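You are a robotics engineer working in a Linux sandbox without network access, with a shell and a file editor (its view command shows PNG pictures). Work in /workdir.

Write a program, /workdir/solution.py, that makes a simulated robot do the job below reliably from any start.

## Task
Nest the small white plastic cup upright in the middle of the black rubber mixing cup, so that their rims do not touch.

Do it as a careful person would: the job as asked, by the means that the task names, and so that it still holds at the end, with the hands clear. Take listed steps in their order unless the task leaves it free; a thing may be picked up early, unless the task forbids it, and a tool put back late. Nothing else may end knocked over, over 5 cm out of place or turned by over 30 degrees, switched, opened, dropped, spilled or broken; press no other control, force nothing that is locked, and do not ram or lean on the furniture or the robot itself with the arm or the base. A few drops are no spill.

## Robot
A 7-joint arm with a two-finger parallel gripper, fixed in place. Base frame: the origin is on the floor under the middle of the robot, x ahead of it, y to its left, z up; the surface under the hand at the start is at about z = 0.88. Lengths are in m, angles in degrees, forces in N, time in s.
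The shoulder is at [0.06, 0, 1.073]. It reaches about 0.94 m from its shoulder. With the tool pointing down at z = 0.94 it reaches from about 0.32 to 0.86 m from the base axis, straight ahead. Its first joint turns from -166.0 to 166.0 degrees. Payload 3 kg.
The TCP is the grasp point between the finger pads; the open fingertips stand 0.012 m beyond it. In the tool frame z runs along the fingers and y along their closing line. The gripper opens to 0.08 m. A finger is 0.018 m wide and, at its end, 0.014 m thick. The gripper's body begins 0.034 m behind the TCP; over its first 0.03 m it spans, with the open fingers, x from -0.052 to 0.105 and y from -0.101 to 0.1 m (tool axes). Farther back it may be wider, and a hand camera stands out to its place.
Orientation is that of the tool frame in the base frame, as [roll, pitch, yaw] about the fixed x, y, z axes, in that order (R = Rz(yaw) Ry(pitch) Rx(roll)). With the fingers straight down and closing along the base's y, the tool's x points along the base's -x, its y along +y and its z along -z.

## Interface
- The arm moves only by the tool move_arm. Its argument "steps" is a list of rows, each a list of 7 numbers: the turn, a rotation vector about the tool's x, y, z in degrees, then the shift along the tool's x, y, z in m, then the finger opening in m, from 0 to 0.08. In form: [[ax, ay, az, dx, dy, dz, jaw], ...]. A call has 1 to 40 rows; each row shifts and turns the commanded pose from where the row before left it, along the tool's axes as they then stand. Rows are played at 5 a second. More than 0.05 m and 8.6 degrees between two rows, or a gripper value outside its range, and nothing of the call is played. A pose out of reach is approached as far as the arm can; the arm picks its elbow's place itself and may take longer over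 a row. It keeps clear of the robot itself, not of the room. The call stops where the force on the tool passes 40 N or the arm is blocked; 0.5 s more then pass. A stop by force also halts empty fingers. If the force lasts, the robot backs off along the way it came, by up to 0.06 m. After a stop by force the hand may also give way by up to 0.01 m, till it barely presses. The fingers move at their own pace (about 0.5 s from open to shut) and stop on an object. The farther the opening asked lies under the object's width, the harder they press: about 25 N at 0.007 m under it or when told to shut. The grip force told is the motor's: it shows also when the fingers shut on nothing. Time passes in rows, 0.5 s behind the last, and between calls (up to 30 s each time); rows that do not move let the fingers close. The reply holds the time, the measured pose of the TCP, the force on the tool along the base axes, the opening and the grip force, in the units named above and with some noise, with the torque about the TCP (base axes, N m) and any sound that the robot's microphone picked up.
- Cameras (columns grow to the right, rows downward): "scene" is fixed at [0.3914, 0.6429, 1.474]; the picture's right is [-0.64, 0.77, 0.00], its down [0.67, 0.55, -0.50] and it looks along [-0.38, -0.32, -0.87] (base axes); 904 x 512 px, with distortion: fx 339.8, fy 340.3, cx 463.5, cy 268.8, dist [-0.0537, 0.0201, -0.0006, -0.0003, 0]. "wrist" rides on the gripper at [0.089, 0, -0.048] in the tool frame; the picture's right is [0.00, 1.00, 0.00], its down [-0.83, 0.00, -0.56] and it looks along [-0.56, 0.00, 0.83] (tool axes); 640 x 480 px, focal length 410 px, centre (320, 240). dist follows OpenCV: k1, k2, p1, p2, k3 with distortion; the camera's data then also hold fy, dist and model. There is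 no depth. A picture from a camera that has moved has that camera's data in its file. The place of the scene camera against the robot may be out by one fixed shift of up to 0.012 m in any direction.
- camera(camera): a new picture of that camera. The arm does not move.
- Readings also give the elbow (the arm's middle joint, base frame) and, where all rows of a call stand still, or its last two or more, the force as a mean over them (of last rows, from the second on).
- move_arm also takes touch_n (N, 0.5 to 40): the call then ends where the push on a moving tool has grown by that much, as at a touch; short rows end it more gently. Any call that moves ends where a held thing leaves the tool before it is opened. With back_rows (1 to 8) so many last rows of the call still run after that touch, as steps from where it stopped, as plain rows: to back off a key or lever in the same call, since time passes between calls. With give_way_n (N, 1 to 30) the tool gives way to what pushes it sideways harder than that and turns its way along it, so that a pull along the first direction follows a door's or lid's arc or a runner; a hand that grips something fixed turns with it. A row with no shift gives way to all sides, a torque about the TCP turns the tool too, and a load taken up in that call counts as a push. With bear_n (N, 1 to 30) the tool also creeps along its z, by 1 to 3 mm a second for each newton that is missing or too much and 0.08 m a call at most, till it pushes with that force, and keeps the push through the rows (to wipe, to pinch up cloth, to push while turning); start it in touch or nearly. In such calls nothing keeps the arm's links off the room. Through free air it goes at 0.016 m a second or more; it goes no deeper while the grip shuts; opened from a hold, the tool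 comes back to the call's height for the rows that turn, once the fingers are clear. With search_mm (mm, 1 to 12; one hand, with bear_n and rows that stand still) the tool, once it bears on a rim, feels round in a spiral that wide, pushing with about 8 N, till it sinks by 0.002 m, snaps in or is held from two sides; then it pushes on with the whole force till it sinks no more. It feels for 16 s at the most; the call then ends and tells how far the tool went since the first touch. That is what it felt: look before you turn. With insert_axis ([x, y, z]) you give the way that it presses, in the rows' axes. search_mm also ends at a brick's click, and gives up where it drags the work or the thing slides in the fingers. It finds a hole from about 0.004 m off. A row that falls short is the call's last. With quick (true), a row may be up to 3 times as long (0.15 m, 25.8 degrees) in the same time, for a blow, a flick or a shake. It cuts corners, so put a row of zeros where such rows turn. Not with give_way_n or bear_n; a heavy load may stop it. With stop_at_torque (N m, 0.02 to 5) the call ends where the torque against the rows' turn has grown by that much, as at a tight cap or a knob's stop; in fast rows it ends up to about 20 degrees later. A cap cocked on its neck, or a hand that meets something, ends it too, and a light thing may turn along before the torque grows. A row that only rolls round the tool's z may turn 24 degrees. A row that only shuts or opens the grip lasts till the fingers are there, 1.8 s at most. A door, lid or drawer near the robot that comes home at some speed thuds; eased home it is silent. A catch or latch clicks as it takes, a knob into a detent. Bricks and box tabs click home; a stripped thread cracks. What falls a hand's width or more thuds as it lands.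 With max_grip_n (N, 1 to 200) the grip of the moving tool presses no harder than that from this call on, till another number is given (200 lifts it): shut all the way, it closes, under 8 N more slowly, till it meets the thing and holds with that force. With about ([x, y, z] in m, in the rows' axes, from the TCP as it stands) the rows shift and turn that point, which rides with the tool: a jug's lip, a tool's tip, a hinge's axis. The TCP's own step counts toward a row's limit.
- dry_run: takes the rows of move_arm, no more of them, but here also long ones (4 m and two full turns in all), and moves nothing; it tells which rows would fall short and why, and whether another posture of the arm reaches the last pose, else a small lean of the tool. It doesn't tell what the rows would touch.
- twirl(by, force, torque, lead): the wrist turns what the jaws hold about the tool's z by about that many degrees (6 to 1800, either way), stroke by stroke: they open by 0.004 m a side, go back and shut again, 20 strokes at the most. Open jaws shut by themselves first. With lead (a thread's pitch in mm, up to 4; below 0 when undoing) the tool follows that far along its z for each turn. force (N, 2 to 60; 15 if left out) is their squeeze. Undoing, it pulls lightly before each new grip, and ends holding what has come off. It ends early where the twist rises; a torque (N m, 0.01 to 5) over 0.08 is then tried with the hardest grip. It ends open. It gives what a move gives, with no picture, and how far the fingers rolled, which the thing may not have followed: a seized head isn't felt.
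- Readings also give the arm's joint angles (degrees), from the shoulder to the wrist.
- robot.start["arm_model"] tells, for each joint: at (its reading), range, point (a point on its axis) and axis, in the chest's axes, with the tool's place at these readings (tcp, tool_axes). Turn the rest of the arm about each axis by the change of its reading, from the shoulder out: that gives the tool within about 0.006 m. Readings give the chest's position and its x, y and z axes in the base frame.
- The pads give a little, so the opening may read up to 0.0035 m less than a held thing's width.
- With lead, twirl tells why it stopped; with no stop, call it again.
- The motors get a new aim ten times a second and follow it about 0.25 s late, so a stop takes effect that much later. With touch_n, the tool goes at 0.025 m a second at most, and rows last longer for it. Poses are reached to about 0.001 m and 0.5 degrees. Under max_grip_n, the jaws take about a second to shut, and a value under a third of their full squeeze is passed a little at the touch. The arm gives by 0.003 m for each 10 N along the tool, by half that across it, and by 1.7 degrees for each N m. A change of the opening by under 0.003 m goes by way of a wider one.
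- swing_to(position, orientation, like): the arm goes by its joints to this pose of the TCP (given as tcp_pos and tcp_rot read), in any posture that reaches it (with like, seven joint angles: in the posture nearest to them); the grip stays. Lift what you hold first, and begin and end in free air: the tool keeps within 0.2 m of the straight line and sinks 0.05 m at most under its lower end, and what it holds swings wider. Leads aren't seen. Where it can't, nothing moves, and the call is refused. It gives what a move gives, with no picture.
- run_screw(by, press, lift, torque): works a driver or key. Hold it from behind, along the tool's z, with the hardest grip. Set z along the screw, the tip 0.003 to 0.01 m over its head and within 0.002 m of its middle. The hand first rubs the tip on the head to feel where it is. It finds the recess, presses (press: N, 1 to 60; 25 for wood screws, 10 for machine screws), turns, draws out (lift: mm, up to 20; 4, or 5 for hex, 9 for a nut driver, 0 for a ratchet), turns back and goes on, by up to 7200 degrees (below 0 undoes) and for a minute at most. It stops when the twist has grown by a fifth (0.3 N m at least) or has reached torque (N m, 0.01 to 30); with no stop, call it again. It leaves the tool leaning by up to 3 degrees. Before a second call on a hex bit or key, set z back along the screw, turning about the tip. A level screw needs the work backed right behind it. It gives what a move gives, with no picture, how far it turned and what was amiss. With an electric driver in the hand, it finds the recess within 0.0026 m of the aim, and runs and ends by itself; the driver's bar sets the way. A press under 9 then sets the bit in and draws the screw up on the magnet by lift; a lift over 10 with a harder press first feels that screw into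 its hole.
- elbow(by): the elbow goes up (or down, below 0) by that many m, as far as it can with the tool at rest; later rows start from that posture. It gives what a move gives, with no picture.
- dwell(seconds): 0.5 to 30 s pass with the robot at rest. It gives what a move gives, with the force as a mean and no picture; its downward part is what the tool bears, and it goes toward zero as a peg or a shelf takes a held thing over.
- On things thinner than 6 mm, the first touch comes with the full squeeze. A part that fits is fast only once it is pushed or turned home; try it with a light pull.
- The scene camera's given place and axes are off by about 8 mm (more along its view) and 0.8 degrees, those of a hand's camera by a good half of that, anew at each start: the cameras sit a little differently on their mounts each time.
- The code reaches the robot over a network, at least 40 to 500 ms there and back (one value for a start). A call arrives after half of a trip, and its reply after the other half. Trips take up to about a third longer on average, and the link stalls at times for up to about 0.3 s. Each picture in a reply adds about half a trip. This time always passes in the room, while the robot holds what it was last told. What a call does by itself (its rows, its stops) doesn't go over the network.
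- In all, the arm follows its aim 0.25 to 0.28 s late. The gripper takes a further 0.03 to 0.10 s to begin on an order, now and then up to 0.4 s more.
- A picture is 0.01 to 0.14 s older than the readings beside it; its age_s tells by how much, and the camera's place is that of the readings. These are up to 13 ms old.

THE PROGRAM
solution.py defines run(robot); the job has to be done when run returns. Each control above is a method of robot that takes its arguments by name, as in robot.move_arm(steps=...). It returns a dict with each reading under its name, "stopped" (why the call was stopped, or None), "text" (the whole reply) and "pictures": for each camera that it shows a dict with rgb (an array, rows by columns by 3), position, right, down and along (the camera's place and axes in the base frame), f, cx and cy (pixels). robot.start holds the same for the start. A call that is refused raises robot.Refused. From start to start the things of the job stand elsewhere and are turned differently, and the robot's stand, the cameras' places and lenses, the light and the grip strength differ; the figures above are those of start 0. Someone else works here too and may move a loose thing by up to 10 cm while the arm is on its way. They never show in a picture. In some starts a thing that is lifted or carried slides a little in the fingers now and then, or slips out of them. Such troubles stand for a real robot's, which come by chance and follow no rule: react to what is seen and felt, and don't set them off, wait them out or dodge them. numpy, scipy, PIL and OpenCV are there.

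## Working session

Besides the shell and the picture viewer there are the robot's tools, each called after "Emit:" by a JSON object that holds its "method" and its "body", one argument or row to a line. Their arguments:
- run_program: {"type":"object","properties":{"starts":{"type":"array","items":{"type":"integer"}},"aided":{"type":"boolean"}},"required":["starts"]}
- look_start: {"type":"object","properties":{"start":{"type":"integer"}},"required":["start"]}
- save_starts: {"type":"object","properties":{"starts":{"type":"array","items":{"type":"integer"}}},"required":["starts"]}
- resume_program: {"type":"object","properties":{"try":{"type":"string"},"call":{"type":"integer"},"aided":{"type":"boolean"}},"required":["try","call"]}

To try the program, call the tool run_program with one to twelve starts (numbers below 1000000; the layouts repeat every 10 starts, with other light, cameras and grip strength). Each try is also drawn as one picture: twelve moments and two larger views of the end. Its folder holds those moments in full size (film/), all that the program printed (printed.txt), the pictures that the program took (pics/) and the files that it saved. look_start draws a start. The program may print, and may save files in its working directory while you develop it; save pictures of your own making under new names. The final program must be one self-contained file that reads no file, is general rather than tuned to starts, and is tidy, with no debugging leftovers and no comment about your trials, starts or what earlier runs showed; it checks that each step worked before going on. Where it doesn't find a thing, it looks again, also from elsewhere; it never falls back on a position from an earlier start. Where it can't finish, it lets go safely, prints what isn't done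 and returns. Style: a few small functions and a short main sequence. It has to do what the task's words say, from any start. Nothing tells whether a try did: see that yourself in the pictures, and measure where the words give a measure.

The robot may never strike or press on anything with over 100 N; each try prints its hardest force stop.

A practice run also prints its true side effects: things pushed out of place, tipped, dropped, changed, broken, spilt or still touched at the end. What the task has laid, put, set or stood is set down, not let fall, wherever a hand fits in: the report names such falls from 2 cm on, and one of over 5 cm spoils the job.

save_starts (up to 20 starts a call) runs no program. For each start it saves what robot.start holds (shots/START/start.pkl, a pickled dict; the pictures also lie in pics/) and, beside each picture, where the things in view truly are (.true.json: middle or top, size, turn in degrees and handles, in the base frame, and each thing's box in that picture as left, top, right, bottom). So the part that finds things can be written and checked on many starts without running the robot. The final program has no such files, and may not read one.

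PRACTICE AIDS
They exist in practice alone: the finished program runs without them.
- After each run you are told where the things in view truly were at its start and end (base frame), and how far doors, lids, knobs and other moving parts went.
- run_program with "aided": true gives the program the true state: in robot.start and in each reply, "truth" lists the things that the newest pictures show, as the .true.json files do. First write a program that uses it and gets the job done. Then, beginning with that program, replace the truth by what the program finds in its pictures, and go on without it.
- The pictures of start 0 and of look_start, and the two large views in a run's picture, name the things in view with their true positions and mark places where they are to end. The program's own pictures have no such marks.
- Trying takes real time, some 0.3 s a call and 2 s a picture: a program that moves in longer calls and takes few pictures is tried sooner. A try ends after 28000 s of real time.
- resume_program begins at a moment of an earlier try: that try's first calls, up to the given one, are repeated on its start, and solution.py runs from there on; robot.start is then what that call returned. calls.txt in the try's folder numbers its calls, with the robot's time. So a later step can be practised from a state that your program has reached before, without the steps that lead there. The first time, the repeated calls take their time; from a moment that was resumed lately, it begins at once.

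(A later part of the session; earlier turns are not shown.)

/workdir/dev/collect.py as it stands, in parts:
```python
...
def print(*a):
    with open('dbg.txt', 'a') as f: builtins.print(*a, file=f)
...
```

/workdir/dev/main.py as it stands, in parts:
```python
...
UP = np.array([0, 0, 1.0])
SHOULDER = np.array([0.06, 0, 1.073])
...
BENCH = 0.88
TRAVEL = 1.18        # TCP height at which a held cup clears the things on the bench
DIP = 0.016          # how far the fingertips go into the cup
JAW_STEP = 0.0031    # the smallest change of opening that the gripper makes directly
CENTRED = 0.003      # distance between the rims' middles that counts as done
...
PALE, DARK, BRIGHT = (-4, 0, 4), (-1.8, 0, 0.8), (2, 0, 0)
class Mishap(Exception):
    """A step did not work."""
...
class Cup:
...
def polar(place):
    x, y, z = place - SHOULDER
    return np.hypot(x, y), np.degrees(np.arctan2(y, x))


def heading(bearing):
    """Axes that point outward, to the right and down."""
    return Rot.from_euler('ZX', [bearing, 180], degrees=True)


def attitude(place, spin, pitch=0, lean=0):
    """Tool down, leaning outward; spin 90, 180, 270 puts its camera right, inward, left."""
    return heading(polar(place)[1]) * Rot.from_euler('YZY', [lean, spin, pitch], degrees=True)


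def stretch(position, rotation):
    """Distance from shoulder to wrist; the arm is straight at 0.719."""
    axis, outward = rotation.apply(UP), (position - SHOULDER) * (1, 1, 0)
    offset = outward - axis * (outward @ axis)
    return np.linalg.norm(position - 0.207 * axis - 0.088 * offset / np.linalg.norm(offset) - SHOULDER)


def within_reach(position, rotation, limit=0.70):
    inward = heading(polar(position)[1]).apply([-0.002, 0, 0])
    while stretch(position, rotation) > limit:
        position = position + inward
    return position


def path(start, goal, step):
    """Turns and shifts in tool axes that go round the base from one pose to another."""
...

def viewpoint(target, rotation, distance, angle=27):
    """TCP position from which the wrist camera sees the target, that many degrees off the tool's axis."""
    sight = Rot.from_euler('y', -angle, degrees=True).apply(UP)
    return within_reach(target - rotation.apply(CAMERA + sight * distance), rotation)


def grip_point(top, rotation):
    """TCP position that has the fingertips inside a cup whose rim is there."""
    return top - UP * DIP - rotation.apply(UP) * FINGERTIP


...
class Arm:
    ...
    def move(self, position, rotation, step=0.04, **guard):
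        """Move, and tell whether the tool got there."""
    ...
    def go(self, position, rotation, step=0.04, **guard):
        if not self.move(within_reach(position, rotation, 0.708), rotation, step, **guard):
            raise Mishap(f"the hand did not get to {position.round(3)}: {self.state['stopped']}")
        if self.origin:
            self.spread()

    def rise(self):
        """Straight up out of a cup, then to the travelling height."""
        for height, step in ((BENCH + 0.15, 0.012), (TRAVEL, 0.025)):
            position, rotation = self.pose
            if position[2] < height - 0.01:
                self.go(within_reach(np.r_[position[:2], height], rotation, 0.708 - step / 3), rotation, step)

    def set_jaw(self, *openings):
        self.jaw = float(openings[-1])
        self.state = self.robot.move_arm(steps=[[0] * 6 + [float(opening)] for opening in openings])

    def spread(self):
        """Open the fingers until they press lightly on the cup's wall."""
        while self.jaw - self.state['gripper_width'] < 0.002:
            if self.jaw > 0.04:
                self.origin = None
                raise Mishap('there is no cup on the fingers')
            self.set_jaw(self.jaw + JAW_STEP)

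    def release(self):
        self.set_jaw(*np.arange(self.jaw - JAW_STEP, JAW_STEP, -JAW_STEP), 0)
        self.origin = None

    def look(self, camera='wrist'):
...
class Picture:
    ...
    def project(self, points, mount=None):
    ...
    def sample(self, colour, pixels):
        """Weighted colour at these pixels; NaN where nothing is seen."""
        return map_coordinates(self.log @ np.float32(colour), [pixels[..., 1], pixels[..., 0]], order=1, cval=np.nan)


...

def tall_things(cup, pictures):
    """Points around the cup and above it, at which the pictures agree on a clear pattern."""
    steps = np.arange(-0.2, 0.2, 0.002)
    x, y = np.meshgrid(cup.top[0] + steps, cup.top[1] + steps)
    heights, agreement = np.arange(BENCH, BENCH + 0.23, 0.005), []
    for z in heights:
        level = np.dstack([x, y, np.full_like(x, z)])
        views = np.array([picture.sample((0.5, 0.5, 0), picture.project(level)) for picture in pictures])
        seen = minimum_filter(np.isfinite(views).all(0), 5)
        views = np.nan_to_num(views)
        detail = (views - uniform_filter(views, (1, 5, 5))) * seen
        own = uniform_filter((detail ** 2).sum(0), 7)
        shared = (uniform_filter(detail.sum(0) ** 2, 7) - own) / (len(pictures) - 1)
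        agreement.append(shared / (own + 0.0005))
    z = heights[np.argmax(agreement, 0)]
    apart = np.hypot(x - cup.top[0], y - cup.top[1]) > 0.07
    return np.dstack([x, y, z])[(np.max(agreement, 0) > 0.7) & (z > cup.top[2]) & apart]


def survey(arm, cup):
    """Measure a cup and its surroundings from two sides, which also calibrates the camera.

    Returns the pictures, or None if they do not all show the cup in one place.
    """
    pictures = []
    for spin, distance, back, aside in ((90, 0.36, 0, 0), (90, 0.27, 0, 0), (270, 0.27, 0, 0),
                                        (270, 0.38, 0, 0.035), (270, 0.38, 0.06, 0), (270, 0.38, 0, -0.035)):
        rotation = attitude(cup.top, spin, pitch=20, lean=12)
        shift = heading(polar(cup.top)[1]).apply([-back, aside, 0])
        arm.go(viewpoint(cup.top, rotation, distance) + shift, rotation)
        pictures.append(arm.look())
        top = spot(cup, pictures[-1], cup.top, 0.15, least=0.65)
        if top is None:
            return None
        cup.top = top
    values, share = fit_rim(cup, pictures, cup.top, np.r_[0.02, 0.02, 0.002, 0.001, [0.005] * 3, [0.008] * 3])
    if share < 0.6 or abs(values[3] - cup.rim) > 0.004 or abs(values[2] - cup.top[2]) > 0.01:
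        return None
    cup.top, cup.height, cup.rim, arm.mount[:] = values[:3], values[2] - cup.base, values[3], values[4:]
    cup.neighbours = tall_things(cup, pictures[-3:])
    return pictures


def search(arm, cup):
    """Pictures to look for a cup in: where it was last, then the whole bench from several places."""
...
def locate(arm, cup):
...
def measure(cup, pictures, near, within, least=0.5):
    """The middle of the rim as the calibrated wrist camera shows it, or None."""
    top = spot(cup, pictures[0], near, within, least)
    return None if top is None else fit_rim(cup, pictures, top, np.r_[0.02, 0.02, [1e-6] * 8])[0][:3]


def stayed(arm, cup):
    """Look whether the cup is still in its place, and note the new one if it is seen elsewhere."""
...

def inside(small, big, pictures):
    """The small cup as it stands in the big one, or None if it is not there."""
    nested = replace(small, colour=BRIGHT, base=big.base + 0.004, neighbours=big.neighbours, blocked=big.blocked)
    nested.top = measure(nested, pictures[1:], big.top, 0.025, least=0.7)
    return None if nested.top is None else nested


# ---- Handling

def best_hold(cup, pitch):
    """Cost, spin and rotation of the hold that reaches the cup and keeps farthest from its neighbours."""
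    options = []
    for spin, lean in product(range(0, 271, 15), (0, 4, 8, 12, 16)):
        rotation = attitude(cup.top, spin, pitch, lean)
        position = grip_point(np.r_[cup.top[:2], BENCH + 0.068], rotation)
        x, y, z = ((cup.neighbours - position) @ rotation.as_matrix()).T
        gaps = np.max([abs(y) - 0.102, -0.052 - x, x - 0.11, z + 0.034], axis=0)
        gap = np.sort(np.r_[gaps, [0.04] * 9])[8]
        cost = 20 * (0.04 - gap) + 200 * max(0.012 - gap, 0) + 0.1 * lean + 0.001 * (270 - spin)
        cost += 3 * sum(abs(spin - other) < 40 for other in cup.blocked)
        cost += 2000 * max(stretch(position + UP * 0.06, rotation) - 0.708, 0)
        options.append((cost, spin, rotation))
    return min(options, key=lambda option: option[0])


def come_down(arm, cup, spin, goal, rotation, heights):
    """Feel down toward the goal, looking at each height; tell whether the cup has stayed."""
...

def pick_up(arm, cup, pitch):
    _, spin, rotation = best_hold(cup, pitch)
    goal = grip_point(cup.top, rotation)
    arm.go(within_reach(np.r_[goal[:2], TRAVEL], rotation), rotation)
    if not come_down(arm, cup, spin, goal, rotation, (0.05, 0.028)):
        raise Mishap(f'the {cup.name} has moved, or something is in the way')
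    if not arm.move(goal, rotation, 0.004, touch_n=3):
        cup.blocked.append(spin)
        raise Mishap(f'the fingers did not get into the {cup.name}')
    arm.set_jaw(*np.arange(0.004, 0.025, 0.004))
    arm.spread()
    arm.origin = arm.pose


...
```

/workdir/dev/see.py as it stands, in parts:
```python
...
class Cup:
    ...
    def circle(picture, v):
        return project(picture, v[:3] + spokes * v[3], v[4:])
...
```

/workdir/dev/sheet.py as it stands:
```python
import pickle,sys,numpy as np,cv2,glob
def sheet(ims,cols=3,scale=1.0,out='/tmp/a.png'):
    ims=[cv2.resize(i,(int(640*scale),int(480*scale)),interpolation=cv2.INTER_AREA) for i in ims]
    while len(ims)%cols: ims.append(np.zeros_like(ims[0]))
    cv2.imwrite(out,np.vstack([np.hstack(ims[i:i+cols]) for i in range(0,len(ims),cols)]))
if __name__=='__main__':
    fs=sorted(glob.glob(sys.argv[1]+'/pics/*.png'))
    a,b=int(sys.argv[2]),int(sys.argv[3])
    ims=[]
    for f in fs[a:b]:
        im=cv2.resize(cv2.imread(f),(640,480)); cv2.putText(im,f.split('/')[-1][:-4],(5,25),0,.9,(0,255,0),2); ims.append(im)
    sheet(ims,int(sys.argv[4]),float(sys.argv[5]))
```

```bash
cd /workdir && sed 's/np.float64//g; s/, /,/g' runs/013_start3/dbg.txt | grep -vE "best_hold|tall" | awk '($1>=26&&$1<=34)||($1>=60&&$1<=86)||($1>=98&&$1<=110)||($1>=122&&$1<=130)||/TRUE/' | grep -vE "spot \('[a-z ]*',\[" | cut -c1-150
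```

```text
   TRUE [('p',[0.253,0.713,0.914],0,166.0),('r',[0.734,0.229,0.92],0,63.0)]
26 fit_rim ('white cup',6,[0.2542,0.7138,0.9455,0.0382],[-6.3,-1.6,-11.4,-0.0,-1.8,12.9],(0.99))
27 move [0.2454,0.6892,1.18] err [-0.2,0.8,0.1] 0.4 j4 54.2 j7 92.4 w 0.0001 t 50.1 
29 jaw 0.0 0.0001 None
29 move [0.2522,0.7143,0.9913] err [0.4,-2.0,-2.3] 0.3 j4 72.7 j7 95.6 w 0.0001 t 59.9 
   TRUE [('p',[0.215,0.665,0.914],0,166.0),('r',[0.734,0.229,0.92],0,63.0)]
30 fit_rim ('white cup',1,[0.2158,0.6639,0.9455,0.0382],[-6.3,-1.6,-11.4,-0.0,-1.8,12.9],(1.0))
31 jaw 0.0 0.0001 None
32 move [0.2527,0.7123,1.03] err [-0.7,-0.9,0.7] 0.1 j4 69.3 j7 94.9 w 0.0001 t 63.4 
33 move [0.2457,0.6882,1.18] err [1.2,0.8,0.2] 0.0 j4 53.0 j7 92.1 w 0.0001 t 66.1 
34 move [0.678,0.1907,1.2724] err [-0.6,-0.9,-1.3] 0.3 j4 78.8 j7 76.2 w 0.0001 t 71.1 
60 move [0.1923,0.6123,1.2405] err [0.4,0.3,0.2] 0.4 j4 91.3 j7 79.8 w 0.0001 t 119.7 
61 fit_rim ('white cup',6,[0.2156,0.666,0.9452,0.0383],[-6.5,-1.7,-11.5,0.1,-1.8,9.1],(1.0))
62 move [0.213,0.6522,1.18] err [-0.2,1.0,-1.1] 0.2 j4 53.2 j7 -155.2 w 0.0001 t 128.3 
63 move [0.2166,0.6678,0.991] err [-0.5,0.7,-0.1] 0.3 j4 77.8 j7 -153.5 w 0.0001 t 137.1 
64 fit_rim ('white cup',1,[0.215,0.6641,0.9452,0.0383],[-6.5,-1.7,-11.5,0.1,-1.8,9.1],(0.95))
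65 move [0.2166,0.6678,0.969] err [-0.0,-0.0,-0.7] 0.2 j4 78.8 j7 -153.1 w 0.0001 t 139.8 
66 fit_rim ('white cup',1,[0.2154,0.6648,0.9452,0.0383],[-6.5,-1.7,-11.5,0.1,-1.8,9.1],(0.64))
67 move [0.2166,0.6678,0.941] err [0.4,-0.0,1.0] 0.5 j4 81.2 j7 -152.5 w 0.0001 t 143.0 
68 jaw 0.024 0.0239 None
69 jaw 0.0271 0.0262 None
70 jaw 0.0302 0.0273 None
71 move [0.2172,0.6678,1.03] err [-0.8,0.4,-0.6] 0.0 j4 74.7 j7 -153.7 w 0.0275 t 151.0 
72 move [0.2132,0.6546,1.18] err [0.8,-0.7,-0.5] 0.0 j4 54.1 j7 -155.5 w 0.0277 t 153.6 
73 move [0.7008,0.2466,1.2283] err [1.8,2.1,1.3] 0.4 j4 66.7 j7 48.6 w 0.028 t 161.4 
   TRUE [('p',[0.706,0.247,1.202],2,-102.0),('r',[0.734,0.229,0.92],0,63.0)]
74 fit_rim ('black cup',1,[0.7341,0.23,0.9586,0.0612],[-6.5,-1.7,-11.5,0.1,-1.8,9.1],(1.0))
75 move [0.7333,0.2306,1.055] err [-2.2,0.3,1.7] 0.1 j4 86.8 j7 48.8 w 0.0281 t 170.3 
   TRUE [('p',[0.734,0.229,1.029],2,-103.0),('r',[0.734,0.229,0.92],0,63.0)]
76 fit_rim ('black cup',1,[0.7334,0.2302,0.9586,0.0612],[-6.5,-1.7,-11.5,0.1,-1.8,9.1],(0.58))
77 move [0.7333,0.2306,1.03] err [0.5,0.6,0.8] 0.1 j4 88.3 j7 49.1 w 0.0281 t 173.2 
   TRUE [('p',[0.737,0.23,1.003],2,-103.0),('r',[0.734,0.229,0.92],0,63.0)]
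78 fit_rim ('black cup',1,[0.7335,0.2301,0.9586,0.0612],[-6.5,-1.7,-11.5,0.1,-1.8,9.1],(0.45))
79 move [0.7333,0.2306,1.01] err [-0.4,-0.4,-0.4] 0.4 j4 90.5 j7 48.7 w 0.0281 t 175.9 
   TRUE [('p',[0.736,0.229,0.982],2,-103.0),('r',[0.734,0.229,0.92],0,63.0)]
80 fit_rim ('black cup',1,[0.7334,0.2302,0.9586,0.0612],[-6.5,-1.7,-11.5,0.1,-1.8,9.1],(0.36))
81 move [0.7333,0.2306,0.957] err [-0.3,-0.4,-0.1] 0.2 j4 92.7 j7 49.1 w 0.0282 t 180.4 
82 jaw 0.0333 0.029 None
83 move [0.7333,0.2306,0.933] err [0.5,-0.1,14.0] 0.2 j4 92.8 j7 49.2 w 0.029 t 188.8 stopped in row 9: the force on the tool changed by as much a
84 jaw 0.0 0.0 None
85 move [0.7336,0.2306,1.03] err [-0.3,-0.4,0.1] 0.0 j4 88.4 j7 47.9 w 0.0 t 194.8 
86 move [0.7333,0.2302,1.18] err [-0.8,-0.7,0.1] 0.0 j4 69.6 j7 46.0 w 0.0 t 197.2 
   TRUE [('p',[0.738,0.229,0.918],0,-102.0),('r',[0.734,0.229,0.92],0,63.0)]
99 move [0.6712,0.2228,1.2537] err [0.6,0.4,-0.1] 0.5 j4 82.4 j7 78.9 w 0.0 t 221.3 
100 fit_rim ('black cup',6,[0.735,0.2297,0.9592,0.061],[-6.1,-0.9,-8.2,-2.9,-1.1,10.0],(0.93))
100 fit_rim ('white cup',5,[0.7393,0.2292,0.9492,0.0383],[-6.1,-0.9,-8.2,-2.9,-1.1,10.0],(1.0))
101 move [0.7374,0.2302,1.18] err [1.2,-0.3,0.7] 0.3 j4 67.4 j7 46.7 w 0.0 t 225.2 
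102 move [0.7374,0.2302,0.995] err [-1.1,-0.1,1.0] 0.2 j4 90.1 j7 49.3 w 0.0 t 234.0 
103 fit_rim ('white cup',1,[0.7391,0.2529,0.9492,0.0383],[-6.1,-0.9,-8.2,-2.9,-1.1,10.0],(0.08))
104 jaw 0.0 0.0 None
105 move [0.7363,0.2301,1.03] err [-0.6,-0.3,-0.1] 0.0 j4 87.9 j7 48.9 w 0.0 t 237.3 
106 move [0.7357,0.2298,1.18] err [1.0,0.4,-0.2] 0.0 j4 68.3 j7 46.8 w 0.0 t 239.9 
107 move [0.6776,0.1906,1.2736] err [-0.1,-0.6,-0.0] 0.3 j4 78.3 j7 77.4 w 0.0 t 242.5 
109 move [0.6725,0.2321,1.2348] err [0.1,-0.4,0.3] 0.4 j4 83.4 j7 -75.6 w 0.0 t 249.0 
122 move [0.7374,0.2301,0.995] err [-1.2,-1.0,-0.5] 0.5 j4 90.7 j7 48.7 w 0.0 t 276.5 
123 fit_rim ('white cup',1,[0.738,0.2531,0.9492,0.0383],[-6.9,-2.1,-8.6,0.5,-3.8,12.5],(0.09))
124 jaw 0.0 0.0 None
125 move [0.7362,0.2291,1.03] err [-0.4,0.1,0.5] 0.0 j4 88.5 j7 48.3 w 0.0 t 279.8 
126 move [0.7358,0.2292,1.18] err [0.4,-0.7,-0.1] 0.0 j4 69.4 j7 46.2 w 0.0 t 282.2 
127 move [0.6777,0.1906,1.2733] err [0.7,1.0,-0.0] 0.2 j4 78.1 j7 77.4 w 0.0 t 284.8 
129 move [0.6727,0.2317,1.2345] err [-0.1,0.4,-0.2] 0.2 j4 83.6 j7 -75.8 w 0.0 t 291.2 
   TRUE [('p',[0.734,0.229,0.918],0,-102.0),('r',[0.734,0.229,0.92],0,63.0)]
```

```bash
cd /workdir && cat > dev/t_map2.py <<'E'
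import sys,pickle,re; sys.path.insert(0,'dev')
from main import *
import main
out=[]
for d in sys.argv[1:]:
    L=pickle.load(open(d+'/log.pkl','rb'))
    class R:
        start=None
        def camera(s,camera): return s.r
    rob=R()
    for l in open(d+'/dbg.txt'):
        g=re.match(r"(\d+) fit_rim \('white cup', 6, (\[.*?\]), (\[.*?\])",l)
        if not g: continue
        n=int(g[1]);v=np.array(eval(g[2]));a=Arm(rob);a.mount[:]=np.array(eval(g[3]))/1e3;P=[]
        for k,r,m in [x for x in L if x[0]<=n][-3:]:
            rob.r=r;a.state=m;P.append(a.look())
        c=Cup('w',.037,.026,.066,PALE,(4,6),top=v[:3]);pts=tall_things(c,P)
        st=np.arange(-.2,.2,.001);x,y=np.meshgrid(v[0]+st,v[1]+st)
        uv=P[1].project(np.dstack([x,y,x*0+1.0])).astype(np.float32);im=cv2.remap(P[1].data['rgb'][...,::-1].copy(),uv[...,0],uv[...,1],1);im2=im//2
        col=cv2.applyColorMap(np.uint8((pts[:,2:]-.94)/.17*255),cv2.COLORMAP_JET)[:,0]
        for p,k in zip(pts,col): cv2.circle(im2,tuple(np.int32((p[:2]-v[:2]+.2)*1000).tolist()),1,k.tolist(),-1)
        cv2.circle(im2,(200,200),110,(255,255,255),1)
        out.append(np.vstack([im,im2]))
cv2.imwrite('/tmp/a.png',np.hstack(out))
E
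python dev/t_map2.py runs/013_start0 runs/013_start3; python -c "
import cv2,glob,numpy as np
a=cv2.imread('/tmp/a.png');f=glob.glob('runs/013_start3/pics/103*.png');print(f)
b=cv2.imread(f[0]);b=np.vstack([b,np.zeros((320,640,3),np.uint8)]);cv2.imwrite('/tmp/a.png',np.hstack([a,b]))"
```

```text
[]Traceback (most recent call last):
  File "<string>", line 4, in <module>
    b=cv2.imread(f[0]);b=np.vstack([b,np.zeros((320,640,3),np.uint8)]);cv2.imwrite('/tmp/a.png',np.hstack([a,b]))
                 ~^^^
IndexError: list index out of range
```

View /tmp/a.png

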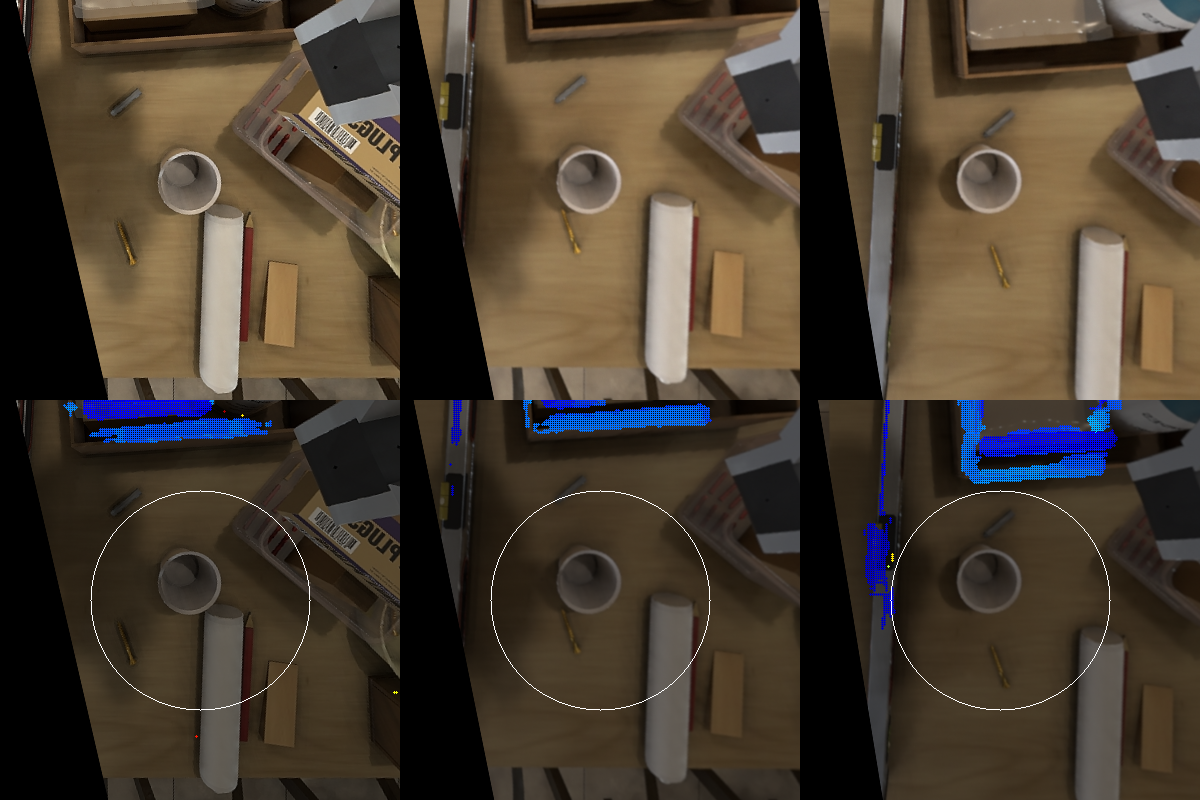

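```bash
cd /workdir && ls runs/013_start3/pics | wc -l; cat > dev/show.py <<'E'
import sys,pickle,cv2,numpy as np
sys.path.insert(0,'dev')
from sheet import sheet
L=pickle.load(open(sys.argv[1]+'/log.pkl','rb'));ims=[]
for n,r,m in L:
    if str(n) in sys.argv[4:]:
        im=cv2.resize(list(r['pictures'].values())[0]['rgb'][...,::-1].copy(),(640,480));cv2.putText(im,str(n),(5,25),0,.9,(0,255,0),2);ims.append(im)
sheet(ims,int(sys.argv[2]),float(sys.argv[3]))
E
python dev/show.py runs/013_start3 4 0.7 30 66 80 103
```

```text
138
```

View /tmp/a.png

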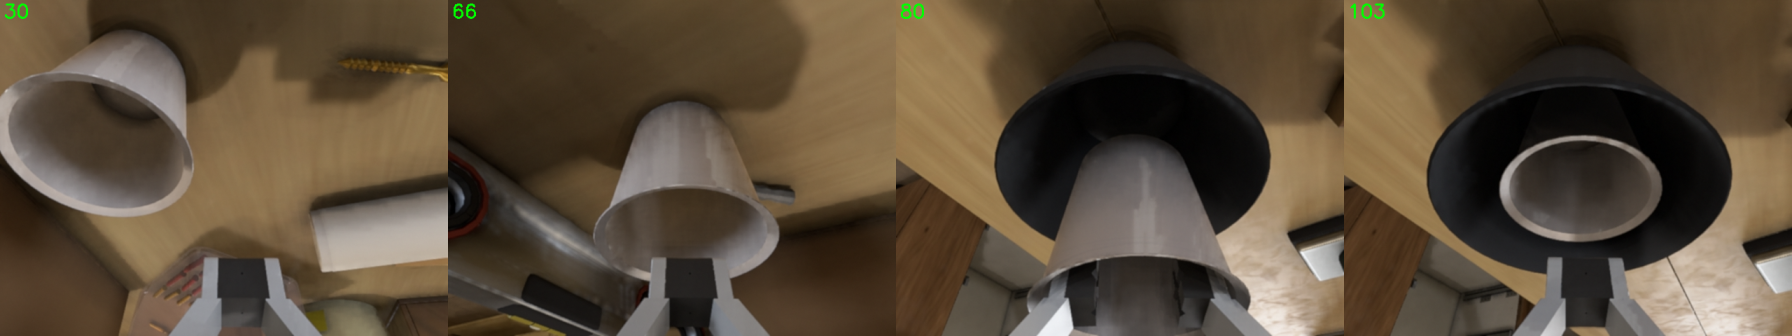

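```bash
cd /workdir && python - <<'E'
s=open('dev/main.py').read()
def rep(a,b):
    global s
    assert s.count(a)==1,a
    s=s.replace(a,b)
rep("DIP = 0.016 ","DIP = 0.014 ")
rep("def viewpoint(target, rotation, distance, angle=27):","def viewpoint(target, rotation, distance, angle=30):")
rep('''    for spin, distance, back, aside in ((90, 0.36, 0, 0), (90, 0.27, 0, 0), (270, 0.27, 0, 0),
                                        (270, 0.38, 0, 0.035), (270, 0.38, 0.06, 0), (270, 0.38, 0, -0.035)):
        rotation = attitude(cup.top, spin, pitch=20, lean=12)
        shift = heading(polar(cup.top)[1]).apply([-back, aside, 0])
        arm.go(viewpoint(cup.top, rotation, distance) + shift, rotation)
''','''    for spin, (distance, pitch, back) in product((90, 270), ((0.29, 23, 0), (0.38, 24, 0.06), (0.38, 15, 0))):
        rotation = attitude(cup.top, spin, pitch, lean=12)
        arm.go(viewpoint(cup.top, rotation, distance) - back * outward(cup.top), rotation)
''')
rep("    cup.neighbours = tall_things(cup, pictures[-3:])\n","    cup.neighbours = np.r_[tall_things(cup, pictures[:3]), tall_things(cup, pictures[3:])]\n")
rep('''def heading(bearing):''','''def outward(place):
    return (place - SHOULDER) * (1, 1, 0) / polar(place)[0]


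def heading(bearing):''')
rep('''    axis, outward = rotation.apply(UP), (position - SHOULDER) * (1, 1, 0)
    offset = outward - axis * (outward @ axis)
''','''    axis = rotation.apply(UP)
    offset = outward(position) - axis * (outward(position) @ axis)
''')
rep('''    inward = heading(polar(position)[1]).apply([-0.002, 0, 0])
    while stretch(position, rotation) > limit:
        position = position + inward
''','''    while stretch(position, rotation) > limit:
        position = position - 0.002 * outward(position)
''')
rep("x, y, z = place - SHOULDER","x, y, _ = place - SHOULDER")
i=s.index("def inside(small"); j=s.index("# ---- Handling")
s=s[:i]+'''def seated(small, big):
    """The small cup as it is to stand in the big one."""
    base = big.base + 0.004
    return replace(small, colour=BRIGHT, base=base, top=np.r_[big.top[:2], base + small.height],
                   neighbours=big.neighbours, blocked=big.blocked)


def look_inside(arm, small, big):
    """Measure the big cup; return the small one if it stands in there."""
    pictures = locate(arm, big)
    nested = seated(small, big)
    nested.top = measure(nested, pictures, big.top, 0.025, least=0.7)
    return None if nested.top is None else nested


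'''+s[j:]
rep("        position = grip_point(np.r_[cup.top[:2], BENCH + 0.068], rotation)\n","        position = grip_point(cup.top, rotation)\n")
i=s.index("def pick_up("); 
s=s[:i]+'''def pick_up(arm, cup, pitch, watched):
    """Dip the fingers into the cup and spread them, provided that the watched cup stays put."""
    _, spin, rotation = best_hold(cup, pitch)
    goal = grip_point(cup.top, rotation)
    arm.go(within_reach(np.r_[goal[:2], TRAVEL], rotation), rotation)
    if not come_down(arm, watched, spin, goal, rotation, (0.05, 0.026)):
        raise Mishap(f'the {watched.name} is not where it was, or something is in the way')
    if not arm.move(goal, rotation, 0.004, touch_n=3):
        cup.blocked.append(spin)
        raise Mishap(f'the fingers did not get into the {cup.name}')
    arm.set_jaw(*np.arange(0.004, 0.025, 0.004))
    arm.spread()
    arm.origin = arm.pose


def set_down(arm, goal, rotation):
    """Lower the held cup until it stands, let go and take the hand away."""
    arm.go(goal + UP * 0.012, rotation, 0.004, touch_n=3)
    if arm.move(goal - UP * 0.012, rotation, 0.0015, touch_n=2):
        raise Mishap('the cup met nothing to stand on')
    arm.release()
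    arm.rise()


def put_in(arm, small, big, pitch):
    """Carry the held cup to the big one, following that if it is moved, and stand it in the middle."""
    for _ in range(4):
        seat = seated(small, big)
        _, spin, rotation = best_hold(seat, pitch)
        goal = grip_point(seat.top, rotation)
        arm.rise()
        arm.go(viewpoint(big.top, rotation, 0.33, angle=14), rotation, 0.03)
        if stayed(arm, big) and come_down(arm, big, spin, goal, rotation, (0.11, 0.085, 0.065)):
            return set_down(arm, goal, rotation)
    raise Mishap(f'could not get into the {big.name}')


def nest(arm, small, big):
    locate(arm, small)
    pitch = min((-10, -16, 0), key=lambda pitch: 0.03 * abs(pitch + 10) + sum(
        best_hold(cup, pitch)[0] for cup in (small, seated(small, big))))
    pick_up(arm, small, pitch, small)
    put_in(arm, small, big, pitch)


def centre(arm, nested, big):
    pitch = min((-10, -16, 0), key=lambda pitch: 0.03 * abs(pitch + 10) + best_hold(nested, pitch)[0])
    pick_up(arm, nested, pitch, big)
    position, rotation = arm.pose
    set_down(arm, grip_point(seated(nested, big).top, rotation), rotation)


def free_hand(arm):
    """Put a held cup back where it was taken, shut the fingers and rise."""
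    if arm.origin:
        position, rotation = arm.origin
        arm.rise()
        arm.go(within_reach(np.r_[position[:2], TRAVEL], rotation), rotation, 0.03)
        arm.go(position + UP * 0.07, rotation, 0.005, touch_n=3)
        set_down(arm, position, rotation)
    arm.release()
    arm.rise()


def run(robot):
    arm = Arm(robot)
    small = Cup('white cup', rim=0.037, foot=0.026, height=0.066, colour=PALE, tone=(4.1, 6))
    big = Cup('black cup', rim=0.061, foot=0.039, height=0.079, colour=DARK, tone=(0, 4.45))
    for tries_left in range(7, -1, -1):
        try:
            free_hand(arm)
            nested = look_inside(arm, small, big)
            offset = np.linalg.norm((nested.top - big.top)[:2]) if nested else np.inf
            if offset < CENTRED:
                return print(f'Done: the cups are nested, {offset * 1000:.1f} mm off centre.')
            if tries_left and nested:
                centre(arm, nested, big)
            elif tries_left:
                nest(arm, small, big)
        except Mishap as mishap:
            print(f'Trouble: {mishap}.')
    print('Not done: the white cup does not stand in the middle of the black one.')
'''
open('dev/main.py','w').write(s)
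s=open('dev/t_map2.py').read()
s=s.replace("[-3:]:","[-6:]:").replace("pts=tall_things(c,P)","pts=np.r_[tall_things(c,P[:3]),tall_things(c,P[3:])]")
open('dev/t_map2.py','w').write(s)
E
cat dev/main.py dev/shim.py > solution.py
cat > dev/brief.py <<'E'
import sys,re,numpy as np
for d in sys.argv[1:]:
    print('==',d); T={}
    for l in open(d+'/dbg.txt'):
        l=l.strip().replace('np.float64','')
        if l.startswith('TRUE'):
            for n,c,t,y in eval(l[5:]):
                if c[2]<.925 and (n not in T or np.linalg.norm(np.subtract(c,T[n]))>.0015 or t>0): print('   true',n,c,t,y);T[n]=c
                elif c[2]>=.925 and n=='p' and t>2: print('   held tilt',t)
        elif ' move ' in l:
            e=eval(re.search(r'err (\[[^\]]*\])',l)[1]);j4=float(re.search(r'j4 (\S+)',l)[1])
            if j4<44 or max(map(abs,e))>4 and not (11<e[2]<15 and 'force' in l): print('  ',l[:150].replace(', ',','))
        elif 'None)' in l and 'spot' in l and 'white' not in l: print('  ',l)
        elif 'fit_rim' in l and ', 6, ' in l: print('  ',l.replace(', ',',').replace('fit_rim ',''))
        elif 'best_hold' in l: last=l
        elif 'jaw 0.024' in l: print('  ',last.replace(', ',','))
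E
```

```text
(no output)
```

Emit:
{"method": "run_program", "body": {
  "starts": [2,6,8,9],
  "aided": true
}}

```text
start 2: the program ran to its end; ended at 197 s after 101 calls; force stops 0; side effects: none; picture: runs/014_start2/film.png
truly, at the start (base frame, m): plastic cup middle [0.315, 0.7, 0.914], turned -90.0 degrees; rubber mixing cup middle [0.633, 0.169, 0.92], turned -112.0 degrees; lid middle [0.392, 0.44, 1.08], turned -90.0 degrees; shelf pin bag middle [0.375, 0.292, 0.901]; hand wipe tub middle [0.392, 0.44, 0.982], turned -90.0 degrees; cover cap bag middle [0.252, 0.389, 0.974]; fittings carton middle [0.315, 0.37, 0.929], turned -94.0 degrees; hinge pack middle [0.247, 0.375, 0.921], turned -94.0 degrees; plastic packer middle [0.54, 0.41, 0.883], turned -75.0 degrees
truly, at the end (base frame, m): plastic cup middle [0.633, 0.17, 0.918], turned -115.0 degrees; rubber mixing cup middle [0.633, 0.169, 0.92], turned -112.0 degrees; lid middle [0.392, 0.44, 1.08], turned -90.0 degrees; shelf pin bag middle [0.375, 0.292, 0.901]; hand wipe tub middle [0.392, 0.44, 0.982], turned -90.0 degrees; plastic packer middle [0.54, 0.41, 0.883], turned -75.0 degrees; board offcut middle [0.74, 0.41, 0.925], turned -50.0 degrees
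truly, parts that move: sander battery release key turns from 0 (shut) to 12 (open) degrees: -0 at the start, -0 to -0 on the way, -0 at the end
Trouble: the white cup is not where it was, or something is in the way.
Done: the cups are nested, 1.0 mm off centre.

start 6: the program ran to its end; ended at 149 s after 68 calls; force stops 0; side effects: none; picture: runs/014_start6/film.png
truly, at the start (base frame, m): plastic cup middle [0.315, 0.75, 0.914], turned -90.0 degrees; rubber mixing cup middle [0.65, 0.255, 0.92], turned 146.0 degrees; cover cap bag middle [0.252, 0.439, 0.974]; hinge pack middle [0.247, 0.425, 0.921], turned -94.0 degrees; lid middle [0.392, 0.49, 1.08], turned -90.0 degrees; fittings carton middle [0.315, 0.42, 0.929], turned -94.0 degrees; spirit level middle [0.095, 0.67, 0.914], turned -87.0 degrees; hand wipe tub middle [0.392, 0.49, 0.982], turned -90.0 degrees
truly, at the end (base frame, m): plastic cup middle [0.649, 0.254, 0.918], turned 12.0 degrees; rubber mixing cup middle [0.65, 0.255, 0.92], turned 146.0 degrees; lid middle [0.392, 0.49, 1.08], turned -90.0 degrees; shelf pin bag middle [0.375, 0.342, 0.901]; board offcut middle [0.74, 0.46, 0.925], turned -50.0 degrees; plastic packer middle [0.54, 0.46, 0.883], turned -75.0 degrees; board offcut middle [0.74, 0.46, 0.907], turned -6.0 degrees; board offcut middle [0.74, 0.46, 0.889], turned -22.0 degrees
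truly, parts that move: sander switch slides from 0 (shut) to 14 (open) mm: 0 at the start, 0 to 0 on the way, 0 at the end; drill driver chuck turns from 0 (shut) to 360 (open) degrees: -0 at the start, -0 to -0 on the way, -0 at the end; cart front first drawer slides from 0 (shut) to 400 (open) mm: 0 at the start, 0 to 0 on the way, 0 at the end
Done: the cups are nested, 1.7 mm off centre.

start 8: the program ran to its end; ended at 156 s after 69 calls; force stops 0; side effects: none; picture: runs/014_start8/film.png
truly, at the start (base frame, m): plastic cup middle [0.201, 0.741, 0.914], turned -79.0 degrees; rubber mixing cup middle [0.82, 0.244, 0.92], turned -131.0 degrees; cover cap bag middle [0.152, 0.439, 0.974]; lid middle [0.292, 0.49, 1.08], turned -90.0 degrees; hinge pack middle [0.147, 0.425, 0.921], turned -94.0 degrees; fittings carton middle [0.215, 0.42, 0.929], turned -94.0 degrees; hand wipe tub middle [0.292, 0.49, 0.982], turned -90.0 degrees; spirit level middle [-0.005, 0.67, 0.914], turned -87.0 degrees; shelf pin bag middle [0.275, 0.342, 0.901]; wall plug middle [0.14, 0.66, 0.885], turned -40.0 degrees
truly, at the end (base frame, m): plastic cup middle [0.822, 0.245, 0.918], turned -18.0 degrees; rubber mixing cup middle [0.82, 0.244, 0.92], turned -131.0 degrees; sander switch middle [0.884, 0.384, 0.985], slid to 0.0 (shut 0.0, open 0.014); sander battery middle [0.877, 0.451, 1.023], turned -78.0 degrees; sander battery release key middle [0.864, 0.512, 1.023], turned to -0.0 degrees (shut 0.0, open 12.0); board offcut middle [0.64, 0.46, 0.925], turned -50.0 degrees; orbital sander middle [0.873, 0.47, 0.939], turned -78.0 degrees; board offcut middle [0.64, 0.46, 0.907], turned -6.0 degrees; board offcut middle [0.64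, 0.46, 0.889], turned -22.0 degrees
truly, parts that move: sander battery release key turns from 0 (shut) to 12 (open) degrees: -0 at the start, -0 to -0 on the way, -0 at the end; sander switch slides from 0 (shut) to 14 (open) mm: 0 at the start, 0 to 0 on the way, 0 at the end
Done: the cups are nested, 2.4 mm off centre.

start 9: the program ran to its end; ended at 130 s after 66 calls; force stops 0; side effects: none; picture: runs/014_start9/film.png
truly, at the start (base frame, m): plastic cup middle [0.666, 0.308, 0.914], turned 119.0 degrees; rubber mixing cup middle [0.547, -0.206, 0.92], turned -110.0 degrees; lid middle [0.553, 0.069, 1.08], turned -135.0 degrees; cover cap bag middle [0.418, 0.132, 0.974]; hand wipe tub middle [0.553, 0.069, 0.982], turned -135.0 degrees; hinge pack middle [0.404, 0.125, 0.921], turned -139.0 degrees; fittings carton middle [0.449, 0.074, 0.929], turned -139.0 degrees; shelf pin bag middle [0.437, -0.024, 0.901]; wall plug box middle [0.754, 0.16, 1.026], turned 175.0 degrees; plastic packer middle [0.636, -0.057, 0.883], turned -120.0 degrees; wall plug middle [0.696, 0.107, 0.887], turned 86.0 degrees; wall plug middle [0.698, 0.15, 0.887], turned 83.0 degrees; wall plug middle [0.566, 0.297, 0.885], turned -85.0 degrees; wall plug tub middle [0.753, 0.145, 0.942], turned -95.0 degrees; wall plug middle [0.717, 0.147, 0.887], turned 91.0 degrees; wall plug middle [0.702, 0.191, 0.887], turned 80.0 degrees
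truly, at the end (base frame, m): plastic cup middle [0.547, -0.206, 0.918], turned 129.0 degrees; rubber mixing cup middle [0.547, -0.206, 0.92], turned -110.0 degrees; lid middle [0.553, 0.069, 1.08], turned -135.0 degrees; hand wipe tub middle [0.553, 0.069, 0.982], turned -135.0 degrees; shelf pin bag middle [0.437, -0.024, 0.901]; plastic packer middle [0.636, -0.057, 0.883], turned -120.0 degrees; cover cap bag middle [0.418, 0.132, 0.974]; fittings carton middle [0.449, 0.074, 0.929], turned -139.0 degrees; board offcut middle [0.778, -0.198, 0.925], turned -95.0 degrees; hinge pack middle [0.404, 0.125, 0.921], turned -139.0 degrees; board offcut middle [0.778, -0.198, 0.907], turned -51.0 degrees
truly, parts that move: sander switch slides from 0 (shut) to 14 (open) mm: 0 at the start, 0 to 0 on the way, 0 at the end; drill driver chuck turns from 0 (shut) to 360 (open) degrees: -0 at the start, -0 to -0 on the way, -0 at the end
Done: the cups are nested, 0.6 mm off centre.
```

```bash
cd /workdir && python dev/brief.py runs/014_*; python dev/t_map2.py runs/014_*
```

```text
== runs/014_start2
   true p [0.315, 0.7, 0.914] 0 -90.0
   true r [0.633, 0.169, 0.92] 0 -112.0
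   14 ('black cup',6,[0.6334,0.1694,0.9601,0.0611],[-0.5,1.8,5.8,3.7,-4.9,12.0],(0.97))
   27 ('white cup',6,[0.3157,0.7006,0.9454,0.0375],[-0.9,2.6,5.1,0.9,-6.3,13.9],(1.0))
   true p [0.305, 0.756, 0.914] 0 -90.0
   38 move [0.5108,0.1551,1.2514] err [-0.4,0.3,4.3] 0.1 j4 116.2 j7 -69.5 w 0.0 t 74.1
   47 ('black cup',6,[0.6336,0.1695,0.9594,0.0612],[-0.3,2.0,5.3,3.3,-4.1,10.4],(0.98))
   61 ('white cup',6,[0.3058,0.7566,0.9448,0.0377],[-1.7,2.3,4.2,1.6,-7.6,8.2],(0.8))
   61 best_hold ('white cup',-10,(0.04),225,[0.15,0.08,-0.98])
   true p [0.633, 0.17, 0.918] 0 -115.0
   101 ('black cup',6,[0.6337,0.1695,0.9587,0.0611],[-0.4,2.5,6.8,0.9,-4.5,13.8],(0.93))
   101 ('white cup',6,[0.6338,0.1705,0.9488,0.0377],[-0.4,2.5,6.8,0.9,-4.5,13.8],(1.0))
== runs/014_start6
   true p [0.315, 0.75, 0.914] 0 -90.0
   true r [0.65, 0.255, 0.92] 0 146.0
   14 ('black cup',6,[0.6494,0.2544,0.9575,0.0614],[1.0,-3.5,8.1,2.0,-0.1,-4.9],(0.99))
   27 ('white cup',6,[0.3142,0.7495,0.9456,0.0378],[0.1,-2.8,6.2,0.1,-2.6,-1.8],(0.97))
   27 best_hold ('white cup',-10,(0.46),255,[0.17,-0.01,-0.98])
   true p [0.649, 0.254, 0.918] 0 12.0
   68 ('black cup',6,[0.6494,0.2546,0.9567,0.061],[0.7,-3.5,10.5,1.0,-1.2,-1.2],(0.89))
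   68 ('white cup',6,[0.648,0.2538,0.9496,0.0378],[0.7,-3.5,10.5,1.0,-1.2,-1.2],(1.0))
== runs/014_start8
   true p [0.201, 0.741, 0.914] 0 -79.0
   true r [0.82, 0.244, 0.92] 0 -131.0
   14 ('black cup',6,[0.8198,0.2426,0.9598,0.0613],[3.1,4.2,-1.9,-1.0,5.1,6.8],(0.98))
   27 ('white cup',6,[0.2011,0.7398,0.9455,0.0376],[3.2,4.4,-2.4,-1.5,5.2,6.2],(1.0))
   27 best_hold ('white cup',0,(0.35),270,[0.0,-0.0,-1.0])
   held tilt 4
   held tilt 4
   held tilt 4
   held tilt 4
   true p [0.822, 0.245, 0.918] 0 -18.0
   69 ('black cup',6,[0.8202,0.2426,0.9582,0.0613],[3.5,4.0,-0.3,-0.8,6.1,4.9],(0.98))
   69 ('white cup',6,[0.8222,0.2438,0.9495,0.0376],[3.5,4.0,-0.3,-0.8,6.1,4.9],(1.0))
== runs/014_start9
   true p [0.666, 0.308, 0.914] 0 119.0
   true r [0.547, -0.206, 0.92] 0 -110.0
   14 ('black cup',6,[0.546,-0.2058,0.9579,0.0612],[1.1,2.3,-5.4,7.1,0.2,2.1],(0.89))
   27 ('white cup',6,[0.6655,0.3082,0.9448,0.0375],[0.8,3.3,-8.0,4.6,-0.8,5.6],(1.0))
   27 best_hold ('white cup',0,(0.36),270,[0.0,-0.0,-1.0])
   true p [0.547, -0.206, 0.918] 0 129.0
   66 ('black cup',6,[0.5458,-0.2055,0.9587,0.061],[0.3,3.3,-5.1,4.5,-2.1,4.7],(0.84))
   66 ('white cup',6,[0.546,-0.2061,0.9488,0.0375],[0.3,3.3,-5.1,4.5,-2.1,4.7],(1.0))
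```

View /tmp/a.png

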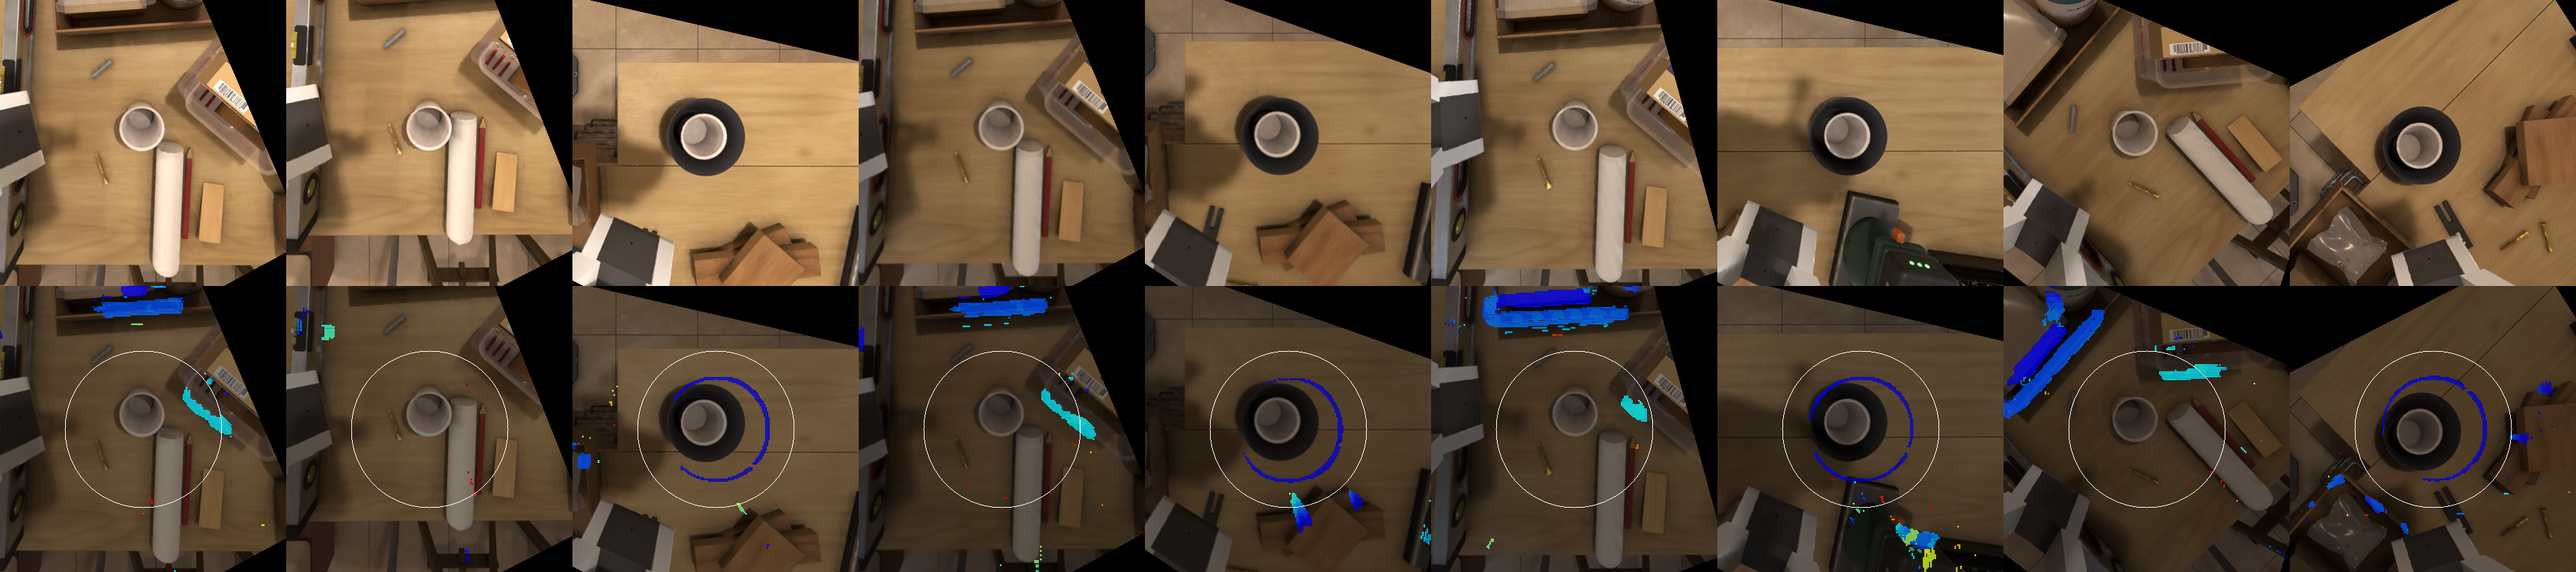

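```bash
cd /workdir && python - <<'E'
s=open('dev/main.py').read()
i=s.index("def tall_things("); j=s.index("def survey(")
s=s[:i]+'''def tall_things(cup, pictures):
    """Points on things around the cup and above it: where on each ray the pictures agree on a pattern."""
    steps, eye = np.arange(-0.22, 0.22, 0.002), pictures[-1].eye
    rays = cup.top - eye + np.dstack([*np.meshgrid(steps, steps), np.zeros((len(steps),) * 2)])
    rays /= rays[..., 2:]
    heights, agreement = np.arange(BENCH - 0.01, BENCH + 0.23, 0.005), []
    for height in heights:
        level = eye + rays * (height - eye[2])
        views = np.array([picture.sample((0.5, 0.5, 0), picture.project(level)) for picture in pictures])
        seen, views = minimum_filter(np.isfinite(views).all(0), 5), np.nan_to_num(views)
        detail = (views - uniform_filter(views, (1, 5, 5))) * seen
        own = uniform_filter((detail ** 2).sum(0), 7)
        shared = (uniform_filter(detail.sum(0) ** 2, 7) - own) / (len(pictures) - 1)
        agreement.append(shared / (own + 0.0005))
    height, best = heights[np.argmax(agreement, 0)], np.max(agreement, 0)
    rival = np.where(abs(heights[:, None, None] - height) > 0.022, agreement, 0).max(0)
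    sure = (best > 0.65) & (best > rival + 0.15) & (height > cup.top[2])
    points = (eye + rays * (height[..., None] - eye[2]))[minimum_filter(sure, 2)]
    return points[np.linalg.norm(points - cup.top, axis=1) > 0.078]


'''+s[j:]
open('dev/main.py','w').write(s)
E
python dev/t_map2.py runs/014_*
```

```text
(no output)
```

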